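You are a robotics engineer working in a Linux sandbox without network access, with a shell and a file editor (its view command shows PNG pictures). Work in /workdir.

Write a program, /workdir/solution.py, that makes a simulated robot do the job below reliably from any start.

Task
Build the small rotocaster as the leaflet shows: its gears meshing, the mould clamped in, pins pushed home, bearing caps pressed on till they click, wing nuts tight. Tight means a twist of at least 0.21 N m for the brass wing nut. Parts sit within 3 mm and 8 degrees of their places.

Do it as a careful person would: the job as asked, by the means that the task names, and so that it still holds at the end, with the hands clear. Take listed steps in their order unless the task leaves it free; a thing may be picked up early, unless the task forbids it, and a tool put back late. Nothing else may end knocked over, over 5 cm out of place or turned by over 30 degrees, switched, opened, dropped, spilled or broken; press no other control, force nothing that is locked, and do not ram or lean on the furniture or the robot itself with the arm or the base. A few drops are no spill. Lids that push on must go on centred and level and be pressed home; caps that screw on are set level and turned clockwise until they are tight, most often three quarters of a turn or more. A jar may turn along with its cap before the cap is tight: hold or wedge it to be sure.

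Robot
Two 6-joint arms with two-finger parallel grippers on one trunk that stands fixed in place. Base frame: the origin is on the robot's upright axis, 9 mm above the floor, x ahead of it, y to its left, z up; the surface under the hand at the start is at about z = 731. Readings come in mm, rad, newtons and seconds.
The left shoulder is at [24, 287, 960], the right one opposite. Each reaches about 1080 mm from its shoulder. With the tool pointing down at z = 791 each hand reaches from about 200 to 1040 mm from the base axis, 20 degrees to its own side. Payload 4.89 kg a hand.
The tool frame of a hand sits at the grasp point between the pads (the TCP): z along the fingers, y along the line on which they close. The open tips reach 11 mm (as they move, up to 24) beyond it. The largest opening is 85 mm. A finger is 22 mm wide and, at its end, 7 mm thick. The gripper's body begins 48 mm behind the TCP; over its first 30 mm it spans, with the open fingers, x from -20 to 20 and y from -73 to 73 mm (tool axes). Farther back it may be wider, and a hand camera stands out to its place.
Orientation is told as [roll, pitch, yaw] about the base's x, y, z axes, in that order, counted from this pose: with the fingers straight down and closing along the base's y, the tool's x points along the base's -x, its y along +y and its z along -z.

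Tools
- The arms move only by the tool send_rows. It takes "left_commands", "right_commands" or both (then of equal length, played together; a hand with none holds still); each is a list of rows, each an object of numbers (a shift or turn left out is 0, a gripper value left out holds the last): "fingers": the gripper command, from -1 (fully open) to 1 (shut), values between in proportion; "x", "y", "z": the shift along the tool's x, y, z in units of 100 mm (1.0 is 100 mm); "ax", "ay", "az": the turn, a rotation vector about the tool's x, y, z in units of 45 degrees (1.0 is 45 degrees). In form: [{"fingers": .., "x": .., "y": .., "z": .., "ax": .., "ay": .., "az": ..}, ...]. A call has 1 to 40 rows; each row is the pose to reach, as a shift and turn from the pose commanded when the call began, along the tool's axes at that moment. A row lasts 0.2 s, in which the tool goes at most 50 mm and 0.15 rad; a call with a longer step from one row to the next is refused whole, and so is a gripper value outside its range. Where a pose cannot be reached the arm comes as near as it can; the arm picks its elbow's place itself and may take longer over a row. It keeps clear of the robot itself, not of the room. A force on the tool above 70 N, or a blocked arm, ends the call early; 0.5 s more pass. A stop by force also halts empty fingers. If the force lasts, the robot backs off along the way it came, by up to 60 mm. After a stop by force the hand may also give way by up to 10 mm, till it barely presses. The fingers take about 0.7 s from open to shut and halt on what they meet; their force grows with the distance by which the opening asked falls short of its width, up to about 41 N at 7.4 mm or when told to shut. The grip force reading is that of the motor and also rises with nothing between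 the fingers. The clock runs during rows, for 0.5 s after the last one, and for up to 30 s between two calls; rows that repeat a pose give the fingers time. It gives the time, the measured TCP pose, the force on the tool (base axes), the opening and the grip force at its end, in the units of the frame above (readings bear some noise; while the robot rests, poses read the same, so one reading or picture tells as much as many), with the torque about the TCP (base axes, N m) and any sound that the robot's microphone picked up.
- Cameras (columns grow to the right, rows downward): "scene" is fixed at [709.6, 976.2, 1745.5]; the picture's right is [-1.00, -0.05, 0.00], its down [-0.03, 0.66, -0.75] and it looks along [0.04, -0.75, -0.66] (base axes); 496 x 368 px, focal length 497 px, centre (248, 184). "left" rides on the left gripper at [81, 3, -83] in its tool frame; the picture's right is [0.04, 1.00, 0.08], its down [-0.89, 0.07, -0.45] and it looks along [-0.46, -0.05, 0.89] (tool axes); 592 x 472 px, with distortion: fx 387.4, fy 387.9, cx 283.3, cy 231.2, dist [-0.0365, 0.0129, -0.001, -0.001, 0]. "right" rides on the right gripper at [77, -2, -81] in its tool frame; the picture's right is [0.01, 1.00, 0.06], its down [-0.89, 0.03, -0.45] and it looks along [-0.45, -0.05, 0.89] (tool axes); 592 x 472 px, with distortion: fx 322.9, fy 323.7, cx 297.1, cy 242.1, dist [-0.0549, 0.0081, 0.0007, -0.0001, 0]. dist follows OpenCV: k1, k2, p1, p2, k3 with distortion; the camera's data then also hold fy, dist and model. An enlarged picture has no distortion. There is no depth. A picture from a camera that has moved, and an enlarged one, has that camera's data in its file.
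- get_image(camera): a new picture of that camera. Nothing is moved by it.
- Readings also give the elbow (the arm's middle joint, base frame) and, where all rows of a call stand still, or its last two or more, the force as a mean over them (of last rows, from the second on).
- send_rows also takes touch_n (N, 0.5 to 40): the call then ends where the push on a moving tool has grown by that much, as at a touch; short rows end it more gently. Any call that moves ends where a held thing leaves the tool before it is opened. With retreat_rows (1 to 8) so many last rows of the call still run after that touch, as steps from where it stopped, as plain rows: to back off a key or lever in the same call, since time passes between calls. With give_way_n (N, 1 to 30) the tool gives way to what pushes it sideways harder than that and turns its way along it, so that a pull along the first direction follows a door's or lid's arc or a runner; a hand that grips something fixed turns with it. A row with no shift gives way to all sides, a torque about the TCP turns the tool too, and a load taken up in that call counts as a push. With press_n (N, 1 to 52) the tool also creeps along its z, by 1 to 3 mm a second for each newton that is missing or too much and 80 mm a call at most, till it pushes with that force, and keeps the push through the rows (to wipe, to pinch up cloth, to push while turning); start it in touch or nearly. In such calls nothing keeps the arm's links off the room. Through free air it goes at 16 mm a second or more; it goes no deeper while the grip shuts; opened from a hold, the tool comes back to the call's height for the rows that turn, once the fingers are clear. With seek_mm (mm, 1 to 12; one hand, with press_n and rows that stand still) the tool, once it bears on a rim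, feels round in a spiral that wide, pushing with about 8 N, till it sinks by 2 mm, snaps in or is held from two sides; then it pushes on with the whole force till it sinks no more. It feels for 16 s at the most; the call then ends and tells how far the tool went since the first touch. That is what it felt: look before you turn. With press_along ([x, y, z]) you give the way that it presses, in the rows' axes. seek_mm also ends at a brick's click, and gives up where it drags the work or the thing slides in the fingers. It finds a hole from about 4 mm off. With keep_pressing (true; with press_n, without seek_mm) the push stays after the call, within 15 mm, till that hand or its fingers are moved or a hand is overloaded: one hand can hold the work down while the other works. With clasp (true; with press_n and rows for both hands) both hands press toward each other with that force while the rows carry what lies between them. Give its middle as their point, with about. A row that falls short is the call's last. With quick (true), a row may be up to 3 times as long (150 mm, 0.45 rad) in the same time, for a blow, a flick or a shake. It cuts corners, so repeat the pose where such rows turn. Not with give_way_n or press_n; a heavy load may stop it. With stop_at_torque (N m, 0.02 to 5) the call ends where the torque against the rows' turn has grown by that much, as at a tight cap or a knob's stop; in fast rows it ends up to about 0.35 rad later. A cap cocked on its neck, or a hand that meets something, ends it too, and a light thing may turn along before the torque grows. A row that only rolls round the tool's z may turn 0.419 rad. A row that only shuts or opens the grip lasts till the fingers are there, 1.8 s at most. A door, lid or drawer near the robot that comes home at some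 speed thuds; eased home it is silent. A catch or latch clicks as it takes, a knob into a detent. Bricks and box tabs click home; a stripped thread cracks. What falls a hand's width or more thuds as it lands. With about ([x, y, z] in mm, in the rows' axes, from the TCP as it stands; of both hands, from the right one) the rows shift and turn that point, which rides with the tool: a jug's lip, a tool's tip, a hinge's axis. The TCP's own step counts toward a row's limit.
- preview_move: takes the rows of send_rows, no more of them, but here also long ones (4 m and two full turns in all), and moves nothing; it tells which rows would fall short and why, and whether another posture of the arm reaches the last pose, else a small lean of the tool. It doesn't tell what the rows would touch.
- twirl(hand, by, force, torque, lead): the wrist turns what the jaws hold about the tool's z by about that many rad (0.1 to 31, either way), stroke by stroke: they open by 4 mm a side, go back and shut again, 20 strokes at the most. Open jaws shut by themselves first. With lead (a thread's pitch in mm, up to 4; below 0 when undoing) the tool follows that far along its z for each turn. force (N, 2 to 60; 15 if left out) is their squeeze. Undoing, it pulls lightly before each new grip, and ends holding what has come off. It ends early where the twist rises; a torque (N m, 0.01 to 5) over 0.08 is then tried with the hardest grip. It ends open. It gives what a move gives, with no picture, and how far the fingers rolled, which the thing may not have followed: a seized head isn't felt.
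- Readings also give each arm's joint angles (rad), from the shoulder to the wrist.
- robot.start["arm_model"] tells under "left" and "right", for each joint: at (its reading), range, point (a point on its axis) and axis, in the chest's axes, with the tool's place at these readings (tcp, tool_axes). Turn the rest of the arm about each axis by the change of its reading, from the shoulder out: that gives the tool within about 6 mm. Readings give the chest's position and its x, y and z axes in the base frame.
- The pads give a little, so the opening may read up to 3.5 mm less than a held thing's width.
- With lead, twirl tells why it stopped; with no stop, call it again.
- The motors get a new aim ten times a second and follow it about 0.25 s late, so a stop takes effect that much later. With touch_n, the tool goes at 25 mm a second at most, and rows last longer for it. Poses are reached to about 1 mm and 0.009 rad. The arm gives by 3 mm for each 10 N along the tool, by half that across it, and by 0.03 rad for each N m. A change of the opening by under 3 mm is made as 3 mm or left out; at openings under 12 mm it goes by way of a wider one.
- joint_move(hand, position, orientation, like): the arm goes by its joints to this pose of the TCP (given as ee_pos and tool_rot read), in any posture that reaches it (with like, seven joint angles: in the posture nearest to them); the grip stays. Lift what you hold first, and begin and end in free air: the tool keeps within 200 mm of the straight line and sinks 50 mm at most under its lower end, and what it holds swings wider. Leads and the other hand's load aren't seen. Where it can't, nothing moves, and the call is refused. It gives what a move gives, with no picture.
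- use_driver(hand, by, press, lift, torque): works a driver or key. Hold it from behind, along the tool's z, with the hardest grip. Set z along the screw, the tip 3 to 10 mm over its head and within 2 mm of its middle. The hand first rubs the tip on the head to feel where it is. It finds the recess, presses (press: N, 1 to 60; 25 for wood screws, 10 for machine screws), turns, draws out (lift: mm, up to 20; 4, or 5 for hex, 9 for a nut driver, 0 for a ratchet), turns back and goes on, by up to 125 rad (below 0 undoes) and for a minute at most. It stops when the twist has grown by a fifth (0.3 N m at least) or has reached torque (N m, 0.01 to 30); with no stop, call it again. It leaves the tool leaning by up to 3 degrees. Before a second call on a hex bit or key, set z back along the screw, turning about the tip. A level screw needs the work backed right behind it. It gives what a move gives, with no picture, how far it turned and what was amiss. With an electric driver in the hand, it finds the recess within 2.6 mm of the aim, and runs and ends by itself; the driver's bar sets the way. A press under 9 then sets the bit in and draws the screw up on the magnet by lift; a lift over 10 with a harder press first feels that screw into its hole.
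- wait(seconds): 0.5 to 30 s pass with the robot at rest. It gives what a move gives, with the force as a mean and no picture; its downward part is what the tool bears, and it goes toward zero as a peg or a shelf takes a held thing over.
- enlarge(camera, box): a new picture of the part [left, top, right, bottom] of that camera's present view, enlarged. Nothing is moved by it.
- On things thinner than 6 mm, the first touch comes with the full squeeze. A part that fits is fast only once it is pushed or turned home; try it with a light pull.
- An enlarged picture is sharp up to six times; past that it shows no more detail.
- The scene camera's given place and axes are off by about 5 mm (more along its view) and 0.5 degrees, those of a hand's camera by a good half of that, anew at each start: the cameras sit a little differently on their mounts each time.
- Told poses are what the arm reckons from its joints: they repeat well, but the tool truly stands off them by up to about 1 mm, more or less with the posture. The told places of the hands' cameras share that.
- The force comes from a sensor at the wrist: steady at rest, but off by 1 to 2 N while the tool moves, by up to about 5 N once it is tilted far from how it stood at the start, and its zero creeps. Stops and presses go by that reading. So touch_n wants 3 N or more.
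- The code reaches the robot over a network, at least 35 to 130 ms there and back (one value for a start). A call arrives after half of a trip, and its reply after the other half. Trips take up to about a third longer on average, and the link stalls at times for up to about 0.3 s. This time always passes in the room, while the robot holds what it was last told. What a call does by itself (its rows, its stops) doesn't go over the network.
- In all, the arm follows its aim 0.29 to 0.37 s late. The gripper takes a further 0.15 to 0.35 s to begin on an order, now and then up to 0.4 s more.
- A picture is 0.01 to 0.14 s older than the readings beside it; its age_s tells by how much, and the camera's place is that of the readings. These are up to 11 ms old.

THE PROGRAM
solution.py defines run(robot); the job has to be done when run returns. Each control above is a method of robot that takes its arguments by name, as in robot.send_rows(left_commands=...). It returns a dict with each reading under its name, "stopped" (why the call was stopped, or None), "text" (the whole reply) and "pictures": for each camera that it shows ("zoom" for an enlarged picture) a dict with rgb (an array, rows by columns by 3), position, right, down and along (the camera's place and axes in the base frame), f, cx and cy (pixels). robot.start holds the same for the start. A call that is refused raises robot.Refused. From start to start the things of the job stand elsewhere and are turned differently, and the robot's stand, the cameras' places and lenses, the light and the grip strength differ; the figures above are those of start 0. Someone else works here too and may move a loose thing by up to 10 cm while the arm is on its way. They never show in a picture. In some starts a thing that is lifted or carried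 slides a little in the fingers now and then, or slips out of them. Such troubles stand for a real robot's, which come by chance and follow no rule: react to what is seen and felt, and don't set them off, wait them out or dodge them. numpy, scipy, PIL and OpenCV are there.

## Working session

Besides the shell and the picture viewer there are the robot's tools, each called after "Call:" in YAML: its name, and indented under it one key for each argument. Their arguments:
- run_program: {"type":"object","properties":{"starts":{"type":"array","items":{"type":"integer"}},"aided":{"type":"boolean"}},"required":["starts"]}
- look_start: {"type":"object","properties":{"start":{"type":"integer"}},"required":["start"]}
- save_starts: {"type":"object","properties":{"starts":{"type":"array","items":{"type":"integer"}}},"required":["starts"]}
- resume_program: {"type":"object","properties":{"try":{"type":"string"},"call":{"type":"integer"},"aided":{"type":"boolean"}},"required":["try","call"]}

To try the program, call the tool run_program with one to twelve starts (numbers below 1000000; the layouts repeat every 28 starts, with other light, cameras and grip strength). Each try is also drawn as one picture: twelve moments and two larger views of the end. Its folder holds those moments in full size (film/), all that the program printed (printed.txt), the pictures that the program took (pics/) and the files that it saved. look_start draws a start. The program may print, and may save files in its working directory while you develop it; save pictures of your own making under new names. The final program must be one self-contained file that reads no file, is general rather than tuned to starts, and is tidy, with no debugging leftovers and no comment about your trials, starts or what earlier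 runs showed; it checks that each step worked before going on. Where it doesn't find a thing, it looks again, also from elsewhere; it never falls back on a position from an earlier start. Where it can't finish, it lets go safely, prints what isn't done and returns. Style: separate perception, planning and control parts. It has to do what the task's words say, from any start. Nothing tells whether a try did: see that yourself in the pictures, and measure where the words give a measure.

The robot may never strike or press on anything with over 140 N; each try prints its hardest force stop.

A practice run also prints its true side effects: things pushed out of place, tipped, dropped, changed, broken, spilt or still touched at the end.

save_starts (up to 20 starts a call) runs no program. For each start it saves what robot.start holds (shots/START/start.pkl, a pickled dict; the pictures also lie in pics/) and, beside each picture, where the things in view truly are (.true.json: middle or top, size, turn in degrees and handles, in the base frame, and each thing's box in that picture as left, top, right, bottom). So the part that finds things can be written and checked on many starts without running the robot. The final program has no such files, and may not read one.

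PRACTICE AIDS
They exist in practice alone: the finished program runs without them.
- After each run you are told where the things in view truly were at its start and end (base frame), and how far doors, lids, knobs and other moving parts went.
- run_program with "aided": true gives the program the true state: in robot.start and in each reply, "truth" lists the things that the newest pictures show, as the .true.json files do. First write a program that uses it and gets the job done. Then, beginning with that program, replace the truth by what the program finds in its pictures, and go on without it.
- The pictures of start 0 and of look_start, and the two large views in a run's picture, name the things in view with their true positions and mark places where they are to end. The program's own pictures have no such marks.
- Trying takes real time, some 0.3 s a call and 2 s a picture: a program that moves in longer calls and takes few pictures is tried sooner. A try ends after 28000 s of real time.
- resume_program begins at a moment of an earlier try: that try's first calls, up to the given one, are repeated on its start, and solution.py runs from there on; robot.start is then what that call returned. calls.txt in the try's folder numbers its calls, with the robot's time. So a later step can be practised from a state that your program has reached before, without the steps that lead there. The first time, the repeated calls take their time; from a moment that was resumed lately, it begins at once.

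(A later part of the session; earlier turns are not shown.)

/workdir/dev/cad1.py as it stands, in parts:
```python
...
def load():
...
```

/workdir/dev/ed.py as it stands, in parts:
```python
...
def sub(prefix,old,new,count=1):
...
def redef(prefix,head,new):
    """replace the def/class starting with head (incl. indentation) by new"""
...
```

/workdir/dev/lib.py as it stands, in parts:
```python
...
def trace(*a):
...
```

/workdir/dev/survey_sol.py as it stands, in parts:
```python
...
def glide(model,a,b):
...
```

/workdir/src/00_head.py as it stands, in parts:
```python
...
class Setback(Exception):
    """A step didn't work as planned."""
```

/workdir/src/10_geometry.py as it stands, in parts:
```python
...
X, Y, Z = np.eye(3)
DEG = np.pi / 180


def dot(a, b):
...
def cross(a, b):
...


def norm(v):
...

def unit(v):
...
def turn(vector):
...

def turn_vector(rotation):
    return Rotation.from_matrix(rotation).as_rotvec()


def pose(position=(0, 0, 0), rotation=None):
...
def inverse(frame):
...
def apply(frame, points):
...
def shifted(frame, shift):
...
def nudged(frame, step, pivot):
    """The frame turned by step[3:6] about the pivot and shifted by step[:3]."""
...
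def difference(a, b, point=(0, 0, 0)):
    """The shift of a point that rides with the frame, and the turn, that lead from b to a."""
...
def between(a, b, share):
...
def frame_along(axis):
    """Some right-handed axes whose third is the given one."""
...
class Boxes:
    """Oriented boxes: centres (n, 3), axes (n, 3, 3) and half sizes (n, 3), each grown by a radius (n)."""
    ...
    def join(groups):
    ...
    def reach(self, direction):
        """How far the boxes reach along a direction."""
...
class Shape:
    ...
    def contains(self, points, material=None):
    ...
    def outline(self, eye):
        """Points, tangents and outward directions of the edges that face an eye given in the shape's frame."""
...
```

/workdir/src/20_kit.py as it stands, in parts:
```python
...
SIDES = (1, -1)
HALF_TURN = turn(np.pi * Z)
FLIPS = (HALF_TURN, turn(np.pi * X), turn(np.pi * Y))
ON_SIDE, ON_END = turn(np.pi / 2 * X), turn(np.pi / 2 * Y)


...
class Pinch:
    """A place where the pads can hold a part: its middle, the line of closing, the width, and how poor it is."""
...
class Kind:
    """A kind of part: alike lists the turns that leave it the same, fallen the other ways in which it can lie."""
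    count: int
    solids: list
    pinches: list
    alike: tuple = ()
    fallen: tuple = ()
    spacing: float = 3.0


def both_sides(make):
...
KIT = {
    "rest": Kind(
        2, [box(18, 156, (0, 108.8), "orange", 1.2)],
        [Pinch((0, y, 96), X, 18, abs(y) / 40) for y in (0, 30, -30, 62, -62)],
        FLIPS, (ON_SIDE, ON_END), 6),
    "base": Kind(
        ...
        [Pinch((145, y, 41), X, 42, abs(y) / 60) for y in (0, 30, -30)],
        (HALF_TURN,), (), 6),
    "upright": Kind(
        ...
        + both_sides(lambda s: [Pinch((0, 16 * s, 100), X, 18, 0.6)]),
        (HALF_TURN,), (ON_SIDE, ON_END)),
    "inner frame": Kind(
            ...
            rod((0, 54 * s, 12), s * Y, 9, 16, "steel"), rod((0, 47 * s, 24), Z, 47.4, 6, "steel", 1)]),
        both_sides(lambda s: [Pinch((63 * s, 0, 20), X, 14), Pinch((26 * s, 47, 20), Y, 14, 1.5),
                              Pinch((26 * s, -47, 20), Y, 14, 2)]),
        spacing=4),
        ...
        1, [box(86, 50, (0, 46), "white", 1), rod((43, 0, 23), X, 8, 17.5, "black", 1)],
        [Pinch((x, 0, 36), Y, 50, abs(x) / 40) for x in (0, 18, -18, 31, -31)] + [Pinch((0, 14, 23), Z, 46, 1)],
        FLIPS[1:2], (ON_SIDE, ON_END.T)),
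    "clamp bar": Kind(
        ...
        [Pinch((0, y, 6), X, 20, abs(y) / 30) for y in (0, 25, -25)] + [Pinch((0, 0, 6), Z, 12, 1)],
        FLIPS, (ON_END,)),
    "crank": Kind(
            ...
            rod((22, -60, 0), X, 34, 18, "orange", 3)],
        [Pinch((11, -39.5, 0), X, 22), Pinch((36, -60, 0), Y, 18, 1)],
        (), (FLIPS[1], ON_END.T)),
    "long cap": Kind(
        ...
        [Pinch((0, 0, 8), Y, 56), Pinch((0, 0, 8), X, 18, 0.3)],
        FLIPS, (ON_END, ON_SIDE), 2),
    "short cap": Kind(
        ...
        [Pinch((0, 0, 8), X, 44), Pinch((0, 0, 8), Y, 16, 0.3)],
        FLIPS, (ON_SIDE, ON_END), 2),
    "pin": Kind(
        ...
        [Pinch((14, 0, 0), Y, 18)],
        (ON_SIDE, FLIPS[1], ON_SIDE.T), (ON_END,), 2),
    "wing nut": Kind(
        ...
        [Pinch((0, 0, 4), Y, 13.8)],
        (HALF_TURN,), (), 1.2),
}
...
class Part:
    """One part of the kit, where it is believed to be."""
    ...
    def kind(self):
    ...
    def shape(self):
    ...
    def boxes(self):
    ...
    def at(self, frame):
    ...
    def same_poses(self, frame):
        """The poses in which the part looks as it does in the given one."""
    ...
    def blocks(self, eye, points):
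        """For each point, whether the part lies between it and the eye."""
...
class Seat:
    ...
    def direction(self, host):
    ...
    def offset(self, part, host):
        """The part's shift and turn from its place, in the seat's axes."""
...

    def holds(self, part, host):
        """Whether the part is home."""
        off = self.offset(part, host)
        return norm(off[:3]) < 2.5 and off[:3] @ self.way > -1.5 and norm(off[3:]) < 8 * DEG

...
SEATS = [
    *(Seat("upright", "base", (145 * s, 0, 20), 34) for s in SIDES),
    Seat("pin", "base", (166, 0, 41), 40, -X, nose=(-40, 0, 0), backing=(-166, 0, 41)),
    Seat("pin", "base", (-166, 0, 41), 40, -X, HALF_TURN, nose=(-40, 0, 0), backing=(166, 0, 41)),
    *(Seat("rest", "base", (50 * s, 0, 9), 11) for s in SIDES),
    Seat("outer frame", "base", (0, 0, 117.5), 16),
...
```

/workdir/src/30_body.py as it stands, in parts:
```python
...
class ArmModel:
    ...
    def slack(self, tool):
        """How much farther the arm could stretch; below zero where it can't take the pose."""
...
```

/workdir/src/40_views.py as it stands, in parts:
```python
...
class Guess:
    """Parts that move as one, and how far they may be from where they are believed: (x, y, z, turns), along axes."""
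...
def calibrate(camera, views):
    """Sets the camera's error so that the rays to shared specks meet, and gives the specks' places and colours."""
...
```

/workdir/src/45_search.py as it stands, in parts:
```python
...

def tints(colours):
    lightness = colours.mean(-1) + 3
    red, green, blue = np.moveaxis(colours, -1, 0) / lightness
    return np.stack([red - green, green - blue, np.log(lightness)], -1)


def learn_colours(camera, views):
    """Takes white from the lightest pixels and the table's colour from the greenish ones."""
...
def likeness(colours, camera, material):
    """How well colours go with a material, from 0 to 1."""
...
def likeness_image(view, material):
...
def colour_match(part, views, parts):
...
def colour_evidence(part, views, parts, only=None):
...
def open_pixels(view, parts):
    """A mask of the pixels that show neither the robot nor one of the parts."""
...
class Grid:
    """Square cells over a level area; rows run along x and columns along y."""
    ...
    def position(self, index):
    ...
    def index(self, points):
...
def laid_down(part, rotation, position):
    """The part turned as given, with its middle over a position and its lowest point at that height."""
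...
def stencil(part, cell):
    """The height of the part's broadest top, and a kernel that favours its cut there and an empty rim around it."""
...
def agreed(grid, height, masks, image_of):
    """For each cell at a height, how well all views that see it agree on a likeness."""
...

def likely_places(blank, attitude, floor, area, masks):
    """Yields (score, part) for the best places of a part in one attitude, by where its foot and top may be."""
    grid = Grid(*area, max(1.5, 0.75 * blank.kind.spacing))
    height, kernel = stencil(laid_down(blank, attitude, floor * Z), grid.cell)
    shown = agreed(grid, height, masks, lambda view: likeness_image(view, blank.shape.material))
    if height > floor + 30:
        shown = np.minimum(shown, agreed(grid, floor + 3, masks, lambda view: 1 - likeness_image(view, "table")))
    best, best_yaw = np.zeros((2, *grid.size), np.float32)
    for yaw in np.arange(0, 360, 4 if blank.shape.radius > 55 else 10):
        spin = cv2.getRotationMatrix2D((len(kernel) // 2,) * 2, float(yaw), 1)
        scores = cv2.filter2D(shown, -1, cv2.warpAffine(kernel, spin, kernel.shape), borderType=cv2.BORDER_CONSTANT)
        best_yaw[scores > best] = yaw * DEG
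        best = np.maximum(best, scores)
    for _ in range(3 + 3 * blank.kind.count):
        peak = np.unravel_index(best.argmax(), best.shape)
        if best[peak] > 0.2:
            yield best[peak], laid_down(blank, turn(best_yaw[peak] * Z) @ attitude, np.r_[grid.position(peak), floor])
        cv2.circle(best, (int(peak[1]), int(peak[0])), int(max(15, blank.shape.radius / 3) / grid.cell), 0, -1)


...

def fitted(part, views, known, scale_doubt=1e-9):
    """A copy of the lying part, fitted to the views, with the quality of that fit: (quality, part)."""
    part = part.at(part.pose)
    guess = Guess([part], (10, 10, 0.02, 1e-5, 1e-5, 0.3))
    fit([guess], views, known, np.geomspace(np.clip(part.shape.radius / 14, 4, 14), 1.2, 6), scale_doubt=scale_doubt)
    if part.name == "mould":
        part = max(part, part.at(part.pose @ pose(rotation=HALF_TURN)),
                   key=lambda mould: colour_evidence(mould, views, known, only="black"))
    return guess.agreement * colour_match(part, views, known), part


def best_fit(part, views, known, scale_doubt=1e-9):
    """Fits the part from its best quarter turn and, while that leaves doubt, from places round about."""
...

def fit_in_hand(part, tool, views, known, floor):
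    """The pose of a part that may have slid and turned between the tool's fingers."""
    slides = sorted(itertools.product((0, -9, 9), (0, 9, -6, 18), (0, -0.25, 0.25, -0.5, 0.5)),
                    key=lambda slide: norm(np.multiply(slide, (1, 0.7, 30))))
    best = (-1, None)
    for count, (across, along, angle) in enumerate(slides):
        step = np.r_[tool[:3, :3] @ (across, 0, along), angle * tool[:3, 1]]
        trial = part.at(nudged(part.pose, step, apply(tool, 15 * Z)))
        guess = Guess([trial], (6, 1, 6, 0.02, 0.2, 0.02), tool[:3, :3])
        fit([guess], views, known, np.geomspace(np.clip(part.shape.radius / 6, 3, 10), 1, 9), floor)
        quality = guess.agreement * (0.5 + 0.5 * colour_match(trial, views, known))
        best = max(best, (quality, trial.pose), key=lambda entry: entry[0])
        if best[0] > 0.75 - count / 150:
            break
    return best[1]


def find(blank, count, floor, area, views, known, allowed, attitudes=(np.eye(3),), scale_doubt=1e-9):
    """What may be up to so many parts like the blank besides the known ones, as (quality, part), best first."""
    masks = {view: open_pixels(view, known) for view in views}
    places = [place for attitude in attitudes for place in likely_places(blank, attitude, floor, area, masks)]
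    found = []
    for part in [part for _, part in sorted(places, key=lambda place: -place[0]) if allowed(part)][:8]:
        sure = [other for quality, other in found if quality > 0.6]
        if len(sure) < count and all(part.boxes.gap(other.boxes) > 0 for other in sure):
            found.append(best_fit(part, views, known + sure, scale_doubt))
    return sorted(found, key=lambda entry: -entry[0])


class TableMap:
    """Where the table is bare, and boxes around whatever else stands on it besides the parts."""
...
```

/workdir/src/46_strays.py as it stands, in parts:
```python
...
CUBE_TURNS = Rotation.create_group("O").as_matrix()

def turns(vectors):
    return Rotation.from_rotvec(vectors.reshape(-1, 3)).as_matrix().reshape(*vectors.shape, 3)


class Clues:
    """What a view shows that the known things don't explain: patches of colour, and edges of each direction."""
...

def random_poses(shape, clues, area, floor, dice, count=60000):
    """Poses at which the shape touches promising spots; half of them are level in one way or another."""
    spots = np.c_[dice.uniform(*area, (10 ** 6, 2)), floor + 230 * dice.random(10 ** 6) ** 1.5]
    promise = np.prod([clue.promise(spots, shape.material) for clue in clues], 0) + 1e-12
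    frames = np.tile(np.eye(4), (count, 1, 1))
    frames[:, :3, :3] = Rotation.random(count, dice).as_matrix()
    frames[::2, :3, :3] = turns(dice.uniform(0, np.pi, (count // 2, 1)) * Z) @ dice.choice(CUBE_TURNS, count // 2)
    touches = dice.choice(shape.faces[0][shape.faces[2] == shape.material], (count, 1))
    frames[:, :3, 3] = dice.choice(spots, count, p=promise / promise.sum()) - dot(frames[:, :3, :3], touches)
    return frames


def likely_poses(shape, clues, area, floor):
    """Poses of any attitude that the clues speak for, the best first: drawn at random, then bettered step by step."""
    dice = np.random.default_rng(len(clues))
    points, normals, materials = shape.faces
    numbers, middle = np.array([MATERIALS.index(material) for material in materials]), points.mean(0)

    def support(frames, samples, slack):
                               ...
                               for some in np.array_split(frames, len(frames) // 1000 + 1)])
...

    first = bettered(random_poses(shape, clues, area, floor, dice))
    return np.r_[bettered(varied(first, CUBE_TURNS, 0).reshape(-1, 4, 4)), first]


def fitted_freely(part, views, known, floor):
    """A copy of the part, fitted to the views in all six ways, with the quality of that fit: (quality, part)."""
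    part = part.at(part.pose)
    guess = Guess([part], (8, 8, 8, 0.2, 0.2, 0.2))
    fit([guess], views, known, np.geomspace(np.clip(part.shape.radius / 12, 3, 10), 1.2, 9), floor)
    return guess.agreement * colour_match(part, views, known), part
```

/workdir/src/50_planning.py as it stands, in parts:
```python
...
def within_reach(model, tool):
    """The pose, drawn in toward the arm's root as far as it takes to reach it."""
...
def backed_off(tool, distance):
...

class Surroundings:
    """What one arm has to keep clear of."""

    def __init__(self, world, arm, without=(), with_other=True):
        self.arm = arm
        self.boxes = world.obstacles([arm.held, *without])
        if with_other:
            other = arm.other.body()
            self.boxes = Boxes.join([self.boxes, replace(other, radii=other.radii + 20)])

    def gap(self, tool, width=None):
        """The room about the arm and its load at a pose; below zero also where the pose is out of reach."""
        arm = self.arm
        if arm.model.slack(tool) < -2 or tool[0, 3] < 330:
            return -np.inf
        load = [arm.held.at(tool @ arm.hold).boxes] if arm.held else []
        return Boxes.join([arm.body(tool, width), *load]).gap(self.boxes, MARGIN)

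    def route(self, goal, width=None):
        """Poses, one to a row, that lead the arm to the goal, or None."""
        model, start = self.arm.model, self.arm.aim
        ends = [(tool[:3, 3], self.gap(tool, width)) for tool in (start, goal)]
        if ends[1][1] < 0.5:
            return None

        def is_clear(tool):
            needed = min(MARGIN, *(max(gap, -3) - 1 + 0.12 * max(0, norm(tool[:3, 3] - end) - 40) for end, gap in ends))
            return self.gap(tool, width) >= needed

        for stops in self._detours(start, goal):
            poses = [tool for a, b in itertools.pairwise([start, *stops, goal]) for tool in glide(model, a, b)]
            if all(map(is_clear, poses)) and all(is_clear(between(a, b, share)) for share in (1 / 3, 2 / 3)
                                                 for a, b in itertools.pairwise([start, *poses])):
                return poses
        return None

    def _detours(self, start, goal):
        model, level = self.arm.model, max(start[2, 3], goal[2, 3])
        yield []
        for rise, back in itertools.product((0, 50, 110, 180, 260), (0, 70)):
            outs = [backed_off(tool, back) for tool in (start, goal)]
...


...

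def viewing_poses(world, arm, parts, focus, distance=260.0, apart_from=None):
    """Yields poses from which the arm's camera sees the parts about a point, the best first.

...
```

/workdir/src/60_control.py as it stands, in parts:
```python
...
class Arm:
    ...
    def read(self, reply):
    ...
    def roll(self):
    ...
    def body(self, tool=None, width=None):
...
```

```bash
cd /workdir && cp -r src tmp/src_022 && cd dev && python3 - <<'E'
from ed import *
import re
# ---- kit
p='/workdir/src/20_kit.py';s=open(p).read()
s=s.replace('''"""A kind of part: alike lists the turns that leave it the same, fallen the other ways in which it can lie."""''','''"""A kind of part: alike lists the turns that leave it the same, and the spacing is that of its edges' samples."""''')
s=s.replace("    fallen: tuple = ()\n","")
for a,b in [("FLIPS, (ON_SIDE, ON_END), 6)","FLIPS, 6)"),("(HALF_TURN,), (), 6)","(HALF_TURN,), 6)"),("(HALF_TURN,), (ON_SIDE, ON_END))","(HALF_TURN,))"),
 ("FLIPS[1:2], (ON_SIDE, ON_END.T))","FLIPS[1:2])"),("FLIPS, (ON_END,))","FLIPS)"),("Y, 18, 1)],\n        (), (FLIPS[1], ON_END.T))","Y, 18, 1), Pinch((11, -30, 0), Z, 22, 2)])"),
 ("FLIPS, (ON_END, ON_SIDE), 2)","FLIPS, 2)"),("FLIPS, (ON_SIDE, ON_END), 2)","FLIPS, 2)"),("(ON_SIDE, FLIPS[1], ON_SIDE.T), (ON_END,), 2)","tuple(turn(k * np.pi / 2 * X) for k in (1, 2, 3)), 2)"),
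 ("(HALF_TURN,), (), 1.2)","(HALF_TURN,), 1.2)"),("ON_SIDE, ON_END = turn(np.pi / 2 * X), turn(np.pi / 2 * Y)\n",""),
 ("""both_sides(lambda s: [Pinch((63 * s, 0, 20), X, 14), Pinch((26 * s, 47, 20), Y, 14, 1.5),
                              Pinch((26 * s, -47, 20), Y, 14, 2)]),""","""both_sides(lambda s: [Pinch((63 * s, 0, 15.5), X, 14), Pinch((0, 47 * s, 52), Y, 6, 3),
                              Pinch((60 * s, 0, 12), Z, 24, 2)]),"""),
 ("+ [Pinch((0, 14, 23), Z, 46, 1)],","\n        + [Pinch((x, 14, 23), Z, 46, 1) for x in (0, -31)],"),("(0, 18, -18, 31, -31)] \n","(0, 18, -18, 31, -31)]\n"),
 ]:
    assert a in s,a
    s=s.replace(a,b)
open(p,'w').write(s)
sub('10','def turn_vector(rotation):','''def turns(vectors):
    return Rotation.from_rotvec(vectors.reshape(-1, 3)).as_matrix().reshape(*vectors.shape, 3)


def turn_vector(rotation):''')
redef('46','def turns(','')
# ---- search
redef('45','def likely_places(','''
def likely_places(blank, floor, area, masks):
    """Yields the best places for a part that stands upright, by where its foot and top may be."""
    grid = Grid(*area, max(1.5, 0.75 * blank.kind.spacing))
    height, kernel = stencil(laid_down(blank, np.eye(3), floor * Z), grid.cell)
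    shown = agreed(grid, height, masks, lambda view: likeness_image(view, blank.shape.material))
    if height > floor + 30:
        shown = np.minimum(shown, agreed(grid, floor + 3, masks, lambda view: 1 - likeness_image(view, "table")))
    best, best_yaw = np.zeros((2, *grid.size), np.float32)
    for yaw in np.arange(0, 360, 4 if blank.shape.radius > 55 else 10):
        spin = cv2.getRotationMatrix2D((len(kernel) // 2,) * 2, float(yaw), 1)
        scores = cv2.filter2D(shown, -1, cv2.warpAffine(kernel, spin, kernel.shape), borderType=cv2.BORDER_CONSTANT)
        best_yaw[scores > best] = yaw * DEG
        best = np.maximum(best, scores)
    for _ in range(3 + 3 * blank.kind.count):
        peak = np.unravel_index(best.argmax(), best.shape)
        if best[peak] > 0.2:
            yield laid_down(blank, turn(best_yaw[peak] * Z), np.r_[grid.position(peak), floor])
        cv2.circle(best, (int(peak[1]), int(peak[0])), int(max(15, blank.shape.radius / 3) / grid.cell), 0, -1)
''')
redef('45','def fitted(','''
def plug_checked(part, views, known):
    """The mould with its plug at the end that shows one; any other part as it is."""
    ways = [part] + [part.at(part.pose @ pose(rotation=HALF_TURN))] * (part.name == "mould")
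    return max(ways, key=lambda way: len(ways) > 1 and colour_evidence(way, views, known, only="black"))


def fitted(part, views, known, scale_doubt=1e-9):
    """A copy of the part, fitted to the views on the level, with the quality of that fit: (quality, part)."""
    part = part.at(part.pose)
    guess = Guess([part], LEVEL_DOUBT)
    fit([guess], views, known, np.geomspace(np.clip(part.shape.radius / 14, 4, 14), 1.2, 6), scale_doubt=scale_doubt)
    part = plug_checked(part, views, known)
    return guess.agreement * colour_match(part, views, known), part
''')
sub('45','def tints(colours):','LEVEL_DOUBT = (10, 10, 0.02, 1e-5, 1e-5, 0.3)\n\n\ndef tints(colours):')
sub('45','}\n\n\nLEVEL','}\nLEVEL')
redef('45','def fit_in_hand(','''
def guesses_in_hand(part, tool):
    """Yields guesses, with how far to look for their edges, for a part that may have slid between the fingers."""
    slides = sorted(itertools.product((0, -9, 9), (0, 9, -6, 18), (0, -0.25, 0.25, -0.5, 0.5)),
                    key=lambda slide: norm(np.multiply(slide, (1, 0.7, 30))))
    small = [(0, 0, 0), *(side * row for row in np.diag([2.5, 2.5, 0.06]) for side in SIDES)]
    for count, (across, along, angle) in enumerate(small + slides):
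        step = np.r_[tool[:3, :3] @ (across, 0, along), angle * tool[:3, 1]]
        guess = Guess([part.at(nudged(part.pose, step, apply(tool, 15 * Z)))], (6, 1, 6, 0.02, 0.2, 0.02), tool[:3, :3])
        yield guess, 2 if count < len(small) else np.clip(part.shape.radius / 6, 3, 10)


def guesses_in_seat(part, seat, host):
    """Yields guesses, with how far to look for their edges, for a part that has been left in its seat."""
    doubt = (0.3, 0.3, 3, 0.005, 0.005, 0.3) if seat.name == "wing nut" else (2, 2, 2, 0.1, 0.1, 0.1)
    homes = sorted(seat.poses(part, host), key=lambda home: norm(difference(home, part.pose)[3:]))
    for short, home in itertools.product(np.arange(0, seat.depth + 2, 3), homes[:6 if seat.name == "wing nut" else 1]):
        for span in (2, 4, 7):
            yield Guess([part.at(shifted(home, -short * seat.direction(host)))], doubt), span


def best_guess(guesses, views, known, floor):
    """Fits guesses for one part in turn till one is good enough, and gives the best one's pose."""
    best = (-1, None)
    for count, (guess, span) in enumerate(guesses):
        fit([guess], views, known, np.geomspace(span, 0.8, 9), floor)
        quality = guess.agreement * (0.5 + 0.5 * colour_match(guess.parts[0], views, known))
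        best = max(best, (quality, guess.parts[0].pose), key=lambda entry: entry[0])
        if count > 6 and best[0] > 0.8 - count / 150:
            break
    return best[1]
''')
redef('45','def find(','''
def find_standing(blank, count, floor, table, views, known, scale_doubt=1e-9):
    """What may be so many parts like the blank that stand upright on the table, as (quality, part), best first."""
    masks = {view: open_pixels(view, known) for view in views}
    places = likely_places(blank, floor, (table.grid.low, table.grid.high), masks)
    found = []
    for part in [part for part in places if table.holds(part.centre)][:8]:
        sure = [other for quality, other in found if quality > 0.6]
        if len(sure) < count and all(part.boxes.gap(other.boxes) > 0 for other in sure):
            found.append(best_fit(part, views, known + sure, scale_doubt))
    return sorted(found, key=lambda entry: -entry[0])
''')
redef('46','def fitted_freely(','''
def fitted_freely(part, views, known, floor):
    """A copy of the part, fitted to the views in all six ways: (quality of the fit, edges in view, part)."""
    part = part.at(part.pose)
    guess = Guess([part], (8, 8, 8, 0.2, 0.2, 0.2))
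    fit([guess], views, known, np.geomspace(np.clip(part.shape.radius / 12, 3, 10), 1.2, 9), floor)
    part = plug_checked(part, views, known)
    return guess.agreement * colour_match(part, views, known), guess.sought / len(part.shape.edges), part


def best_free_fit(part, frames, views, known, floor):
    """The best fit from among the poses, and from all quarter turns of the best: (quality, edges in view, part)."""
    middle = part.shape.faces[0].mean(0)
    for _ in range(2):
        best = max((fitted_freely(part.at(frame), views, known, floor) for frame in frames),
                   key=lambda entry: entry[0] * entry[1] ** 0.25)
        frames = [best[2].pose @ pose(middle - rotation @ middle, rotation) for rotation in CUBE_TURNS]
    return best
''')
E
cat > /workdir/src/48_world.py <<'E'
# ======================================================================================================================
# Perception: what is known of the table and the parts on it
# ======================================================================================================================

WORK_AREA = (np.array([430.0, -1000]), np.array([1350.0, 1000]))
LEAST_QUALITY = 0.35


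class World:
    """The table and the parts. The machine is the base and the parts that have been built onto it, by their seats."""

    def __init__(self, cameras, views):
        heights = []
        for camera in cameras:
            learn_colours(camera, views)
            specks, colours = calibrate(camera, views)
            heights.extend(specks[likeness(colours, camera, "table") > 0.5, 2])
        self.floor = np.percentile(heights, 22)
        self.table = TableMap(WORK_AREA, self.floor, views, [])
        bases = [entry for scale in (0.95, 1.03) for entry in find_standing(
            Part("base", scale, np.eye(4)), 1, self.floor, self.table, views, [], scale_doubt=0.02)]
        quality, base = max(bases, key=lambda entry: entry[0], default=(0, None))
        if quality < LEAST_QUALITY / 2:
            raise Setback("the base wasn't seen")
        base.pose = max(base.same_poses(base.pose), key=lambda frame: frame[1, 0])
        self.base, self.parts, self.built, self.last_places = base, [base], {}, []
        self.add_standing(views)
        guesses = [Guess([part], (5, 5, 3, 1e-5, 1e-5, 0.1)) for part in self.parts]
        fit(guesses, views, self.parts, (3, 2, 2, 1.5, 1.2, 1), scale_doubt=0.01,
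            cameras={camera: (2, 2, 2, 0.004, 0.004, 0.004) for camera in cameras})
        self.floor = np.median([-part.boxes.reach(-Z) for part in self.parts])
        self.add_standing(views)
        self.table = TableMap(WORK_AREA, self.floor, views, self.parts)

    @property
    def scale(self):
        return self.base.scale

    @property
    def machine(self):
        return [self.base, *self.built.values()]

    def loose(self, name=None):
        return [part for part in self.parts if part not in self.machine and name in (None, part.name)]

    def besides(self, *parts):
        return [part for part in self.parts if part not in parts]

    def missing(self):
        """The names of the parts whose places aren't known, once for each."""
        names = [part.name for part in self.parts]
        return [name for name, kind in KIT.items() for _ in range(kind.count - names.count(name))]

    def host(self, seat):
        """The part of the machine that bears the seat; of two alike, the one that was built on in the same turn."""
        hosts = [self.built.get(other) for other in SEATS if other.name == seat.host] or [self.base]
        return hosts[[other for other in SEATS if other.name == seat.name].index(seat) % len(hosts)]

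    def obstacles(self, without=(), with_table=True):
        level = self.floor if with_table else self.floor - 100
        return Boxes.join([Boxes.of([box((300, 1500), 2400, (level - 100, level)), *self.table.strangers])]
                          + [part.boxes for part in self.besides(*without)])

    def has_room_for(self, part):
        """Whether the part is over the table and doesn't reach into a known one."""
        points = apply(part.pose, part.shape.faces[0] - 1.5 * part.shape.faces[1])
        inside = [other.shape.contains(apply(inverse(other.pose), points)) for other in self.parts]
        return self.table.holds(part.centre) and np.any([*inside, points[:, 2] < self.floor - 2], 0).mean() < 0.08

    def forget(self, part):
        self.parts.remove(part)
        self.built = {seat: other for seat, other in self.built.items() if other is not part}
        self.last_places.insert(0, (part.name, part.centre))

    def add_standing(self, views):
        """Adds those of the missing parts that stand upright on the table."""
        for name in dict.fromkeys(self.missing()):
            blank, count = Part(name, self.scale, np.eye(4)), self.missing().count(name)
            for quality, part in find_standing(blank, count, self.floor, self.table, views, self.parts):
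                if quality > LEAST_QUALITY and self.has_room_for(part) and name in self.missing():
                    self.parts.append(part)

    def spot(self, name, views, place):
        """What looks most like a missing part round a place, in any attitude, or None."""
        blank, area = Part(name, self.scale, np.eye(4)), (place[:2] - 260, place[:2] + 260)
        frames = likely_poses(blank.shape, [Clues(view, self) for view in views], area, self.floor)
        frames = [frame for frame in frames if self.table.holds(blank.at(frame).centre)] or frames
        quality, shown, part = best_free_fit(blank, frames, views, self.parts, self.floor)
        trace("spot", name, quality, shown, part.centre, views, [part])
        return part if quality > 0.8 * LEAST_QUALITY else None

    def add_stray(self, part, views):
        """Adds a spotted part if close views bear it out."""
        quality, shown, part = best_free_fit(part, [part.pose], views, self.parts, self.floor)
        trace("stray", part.name, quality, shown, part.centre - self.floor * Z, part.pose[2, :3], self.has_room_for(part), views, [part])
        if quality > 1.2 * LEAST_QUALITY and self.has_room_for(part):
            self.parts.append(part)

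    def locate_machine(self, views):
        """Fits the machine as a whole, trying ever farther from where it was."""
        steps = sorted(itertools.product(*[range(-100, 101, 25)] * 2, *[[0]] * 3, (0, -0.2, 0.2)),
                       key=lambda step: norm(np.multiply(step, (1, 1, 0, 0, 0, 300))))
        best = None
        for count, step in enumerate(steps[:120]):
            guess = Guess([part.at(nudged(part.pose, np.array(step), self.base.centre)) for part in self.machine],
                          LEVEL_DOUBT)
            fit([guess], views, self.loose() + guess.parts, (16, 11, 7, 4, 2.5, 1.5), self.floor)
            best = guess if not best or guess.matched > 1.1 * best.matched else best
            if best.agreement > 0.55 - count / 500 or best.sought < 150:
                break
        trace("machine", count, best.agreement, best.sought, difference(best.parts[0].pose, self.base.pose))
        if best.agreement > LEAST_QUALITY and best.sought >= 150:
            for part, seen in zip(self.machine, best.parts):
                part.pose = seen.pose

    def review(self, views):
        """Checks the known parts that the views show well: follows those that have moved, forgets those gone."""
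        self.locate_machine(views)
        for part in self.besides(self.base):
            quality, shown, seen = fitted_freely(part, views, self.besides(part), self.floor)
            moved = norm(seen.corners - part.corners).mean()
            trace("review", part.name, quality, shown, moved)
            if shown > 0.5 and quality < 0.6 * LEAST_QUALITY:
                self.forget(part)
            elif shown > 0.8 and quality > 1.5 * LEAST_QUALITY and moved > 3:
                part.pose = seen.pose
        self.built = {seat: part for seat, part in self.built.items()
                      if not self.host(seat) or seat.holds(part, self.host(seat), 1.3)}

    def confirm(self, part, view):
        """Fits a part that hasn't been tipped to a close view, and forgets it if that doesn't show it."""
        if part is self.base:
            return self.locate_machine([view])
        quality, seen = fitted(part, [view], self.besides(part))
        trace("confirm", part.name, quality, [view], [seen])
        if quality < LEAST_QUALITY:
            self.forget(part)
            raise Setback(f"the {part.name} isn't where it was")
        part.pose = seen.pose

    def measure(self, part, guesses, own, other):
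        """Fits the machine and a part at it to both hands' views, and tells whether both were seen well.

        The arms differ a little on where things are, so the other hand's camera may shift for this once.
        """
        views, other.camera = [own, other], replace(other.camera)
        cameras = {other.camera: (1, 1, 1, 0.002, 0.002, 0.002)}
        before = {known: known.pose for known in self.parts}
        machine = Guess(self.machine, (3, 3, 1, 0.003, 0.003, 0.02))
        fit([machine], views, self.parts, (8, 6, 4, 3, 2, 1.5), self.floor, cameras)
        part.pose = best_guess(guesses, views, self.besides(part), self.floor)
        guesses = [Guess([part], (1, 1, 1, 0.02, 0.02, 0.02))]
        guesses += [Guess([known], (0.5, 0.5, 0.5, 0.005, 0.005, 0.005)) for known in self.machine]
        fit(guesses, views, self.parts, (1.5, 1.5, 1.2, 1, 0.8, 0.6), self.floor, cameras)
        trace("measure", round(100 * machine.agreement), *[f"{g.parts[0].name[0]}{g.agreement * 100:.0f}" for g in guesses if g.sought > 20 or g is guesses[0]], views, [part, *self.machine])
        if guesses[0].agreement > 0.45 and machine.agreement > 0.35:
            return True
        for known, frame in before.items():
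            known.pose = frame
        return False
E
python3 - <<'E'
from ed import *
redef('20','    def holds(','''
    def holds(self, part, host, leeway=1.0):
        """Whether the part is home."""
        off = self.offset(part, host) / leeway
        return norm(off[:3]) < 2.5 and off[:3] @ self.way > -1.5 and norm(off[3:]) < 8 * DEG
''')
# ---- planning
redef('50','class Surroundings','''
class Surroundings:
    """What one arm has to keep clear of."""

    def __init__(self, world, arm):
        other = arm.other.body()
        self.arm, self.table = arm, world.table
        self.boxes = Boxes.join([world.obstacles([arm.held]), replace(other, radii=other.radii + 20)])

    def gap(self, tool, width=None):
        """The room about the arm and its load at a pose; below zero also where the pose is out of bounds."""
        arm = self.arm
        loads = [arm.held.at(tool @ arm.hold)] if arm.held else []
        if arm.model.slack(tool) < -2 or tool[0, 3] < 330 or not all(self.table.holds(load.centre) for load in loads):
            return -np.inf
        return Boxes.join([arm.body(tool, width), *(load.boxes for load in loads)]).gap(self.boxes, MARGIN)

    def way_out(self, width):
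        """Poses that lead the arm from where it stands to where it is free, with as little ado as will do."""
        start = self.arm.aim
        ways = [distance * unit(way) for distance in (0, 25, 50, 90)
                for way in (Z, -start[:3, 2], Z - X, Z + X, Z + Y, Z - Y)]
        way = next((way for way in ways if self.gap(shifted(start, way), width) > 0), ways[0])
        return [shifted(start, share * way) for share in np.linspace(0, 1, int(norm(way) / 10) + 1)]

    def route(self, goal, width=None, roundabout=True):
        """Poses, one to a row, that lead the arm to the goal and ease it in there, or None."""
        model, (*way_out, start) = self.arm.model, self.way_out(width)
        ends = [(tool[:3, 3], self.gap(tool, width)) for tool in (start, goal)]
        if ends[1][1] < 0.5:
            return None

        def is_clear(tool):
            needed = [max(gap, 0) - 1 + 0.12 * max(0, norm(tool[:3, 3] - end) - 40) for end, gap in ends]
            return self.gap(tool, width) >= min(MARGIN, *needed)

        for stops in itertools.islice(self._detours(start, goal), 80 if roundabout else 9):
            poses = [tool for a, b in itertools.pairwise([start, *stops, goal]) for tool in glide(model, a, b)]
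            if all(map(is_clear, poses)) and all(is_clear(between(a, b, share)) for share in (1 / 3, 2 / 3)
                                                 for a, b in itertools.pairwise([start, *poses])):
                poses = [*way_out, start, *poses]
                return poses[1:-1] + [between(poses[-2], goal, share) for share in (0.55, 0.85, 1)]
        return None

    def _detours(self, start, goal):
        """Yields lists of poses to go by: none, then ever higher ones, then ones drawn at random."""
        model, level = self.arm.model, max(start[2, 3], goal[2, 3])
        yield []
        for rise, back in itertools.product((0, 50, 110, 180, 260), (0, 70)):
            outs = [backed_off(tool, back) for tool in (start, goal)]
            ups = [within_reach(model, shifted(tool, max(0, level + rise - tool[2, 3]) * Z)) for tool in outs]
            yield [outs[0], *ups, outs[1]] if back else ups
        while True:
            rise = DICE.uniform(30, 250)
            yield [within_reach(model, shifted(tool, np.r_[DICE.normal(0, spread, 2), level + rise - tool[2, 3]]))
                   for tool, spread in ((start, 15), (start, 100), (goal, 100), (goal, 15))]
''')
redef('50','def viewing_poses(','''
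def edge_information(part, eye, focus, screens):
    """What the part's edges near a point tell an eye about its shift and turn there, as a 6 x 6 matrix."""
    points, tangents, outward = part.shape.outline(apply(inverse(part.pose), eye))
    points, tangents = apply(part.pose, points + outward), tangents @ part.pose[:3, :3].T
    seen = np.nonzero(norm(points - focus) < norm(points - focus).min() + 65)[0]
    step = len(seen) // 100 + 1
    seen = seen[::step]
    for screen in screens:
        seen = seen[~screen.blocks(eye, points[seen])]
    normals = unit(cross(points[seen] - eye, tangents[seen]))
    slopes = np.c_[normals, cross(points[seen] - focus, normals) / min(part.shape.radius, 60)]
    return step * slopes.T @ slopes


def measuring_worth(world, arm, parts, focus):
    """A measure of how much an eye adds to the arm's own view of the parts about a point."""
    screens = [arm.body(), *world.parts]
    known = [edge_information(part, arm.eye, focus, screens) / 4 + np.eye(6) for part in parts]
    return lambda eye: np.log(norm(cross(unit(eye - focus), unit(arm.eye - focus))) + 0.01) - sum(
        np.log(np.trace(np.linalg.inv(edge_information(part, eye, focus, screens) + information)))
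        for part, information in zip(parts, known))


def searching_worth(world, focus, spread, eyes):
    """A measure of how much an eye adds to the earlier ones' views of the surroundings of a point."""
    spots = focus + spread * np.array([(x, y, 0) for x in np.linspace(-1, 1, 7) for y in np.linspace(-1, 1, 7)])

    def shown(eye):
        return ~np.any([part.blocks(eye, spots) for part in world.parts], 0)

    weights = 1 / (1 + np.sum([shown(eye) for eye in eyes], 0))
    return lambda eye: np.log(np.sum(weights * shown(eye)) * unit(eye - focus)[2] ** 0.5 + 0.1) + 1.5 * np.log(
        min([norm(cross(unit(eye - focus), unit(other - focus))) for other in eyes] + [0.7]) + 0.01)


def viewing_poses(world, arm, focus, distance, worth):
    """Yields poses from which the arm's camera faces a point, those first that are worth most and soon reached."""
    bearings = [(a * DEG, e * DEG) for a in range(0, 360, 20) for e in (15, 30, 48, 70)]
    outward = np.array([(np.cos(a) * np.cos(e), np.sin(a) * np.cos(e), np.sin(e)) for a, e in bearings])
    spins = np.array([turn(k * np.pi / 6 * Z) @ turn(0.25 * Y) for k in range(12)])
    tools = np.tile(np.eye(4), (len(outward), 2, len(spins), 1, 1))
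    tools[..., :3, :3] = frame_along(-outward)[:, None, None] @ spins
    distances = np.array([distance, distance + 110])[:, None]
    tools[..., :3, 3] = focus + distances[..., None] * outward[:, None, None] - tools[..., :3, :3] @ arm.mount[:3, 3]
    turning = norm(tools[..., :3, 2] - arm.aim[:3, 2]) + np.abs(arm.model.roll(tools) - arm.model.roll(arm.aim))
    effort = (np.maximum(norm(tools[..., :3, 3] - arm.aim[:3, 3]) / ROW_SHIFT, turning / ROW_TURN) / 60
              + (distances - distance) / 400 + np.where(arm.model.slack(tools) < 10, np.inf, 0) + arm.dislike(tools) / 3)
    for k in np.nonzero(np.isfinite(effort).any((1, 2)))[0]:
        effort[k] -= worth(focus + distance * outward[k])
    surroundings = Surroundings(world, arm)
    for k in np.argsort(effort, axis=None)[:np.isfinite(effort).sum()]:
        if surroundings.gap(tools.reshape(-1, 4, 4)[k]) >= MARGIN:
            yield tools.reshape(-1, 4, 4)[k]
''')
sub('10','DEG = np.pi / 180\n','DEG = np.pi / 180\nDICE = np.random.default_rng(0)\n')
p='/workdir/src/46_strays.py';s=open(p).read()
s=s.replace("    dice = np.random.default_rng(len(clues))\n","").replace(", floor, dice, count",", floor, count").replace("floor, dice))","floor))").replace("dice","DICE");open(p,'w').write(s)
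E
```

```text
(no output)
```

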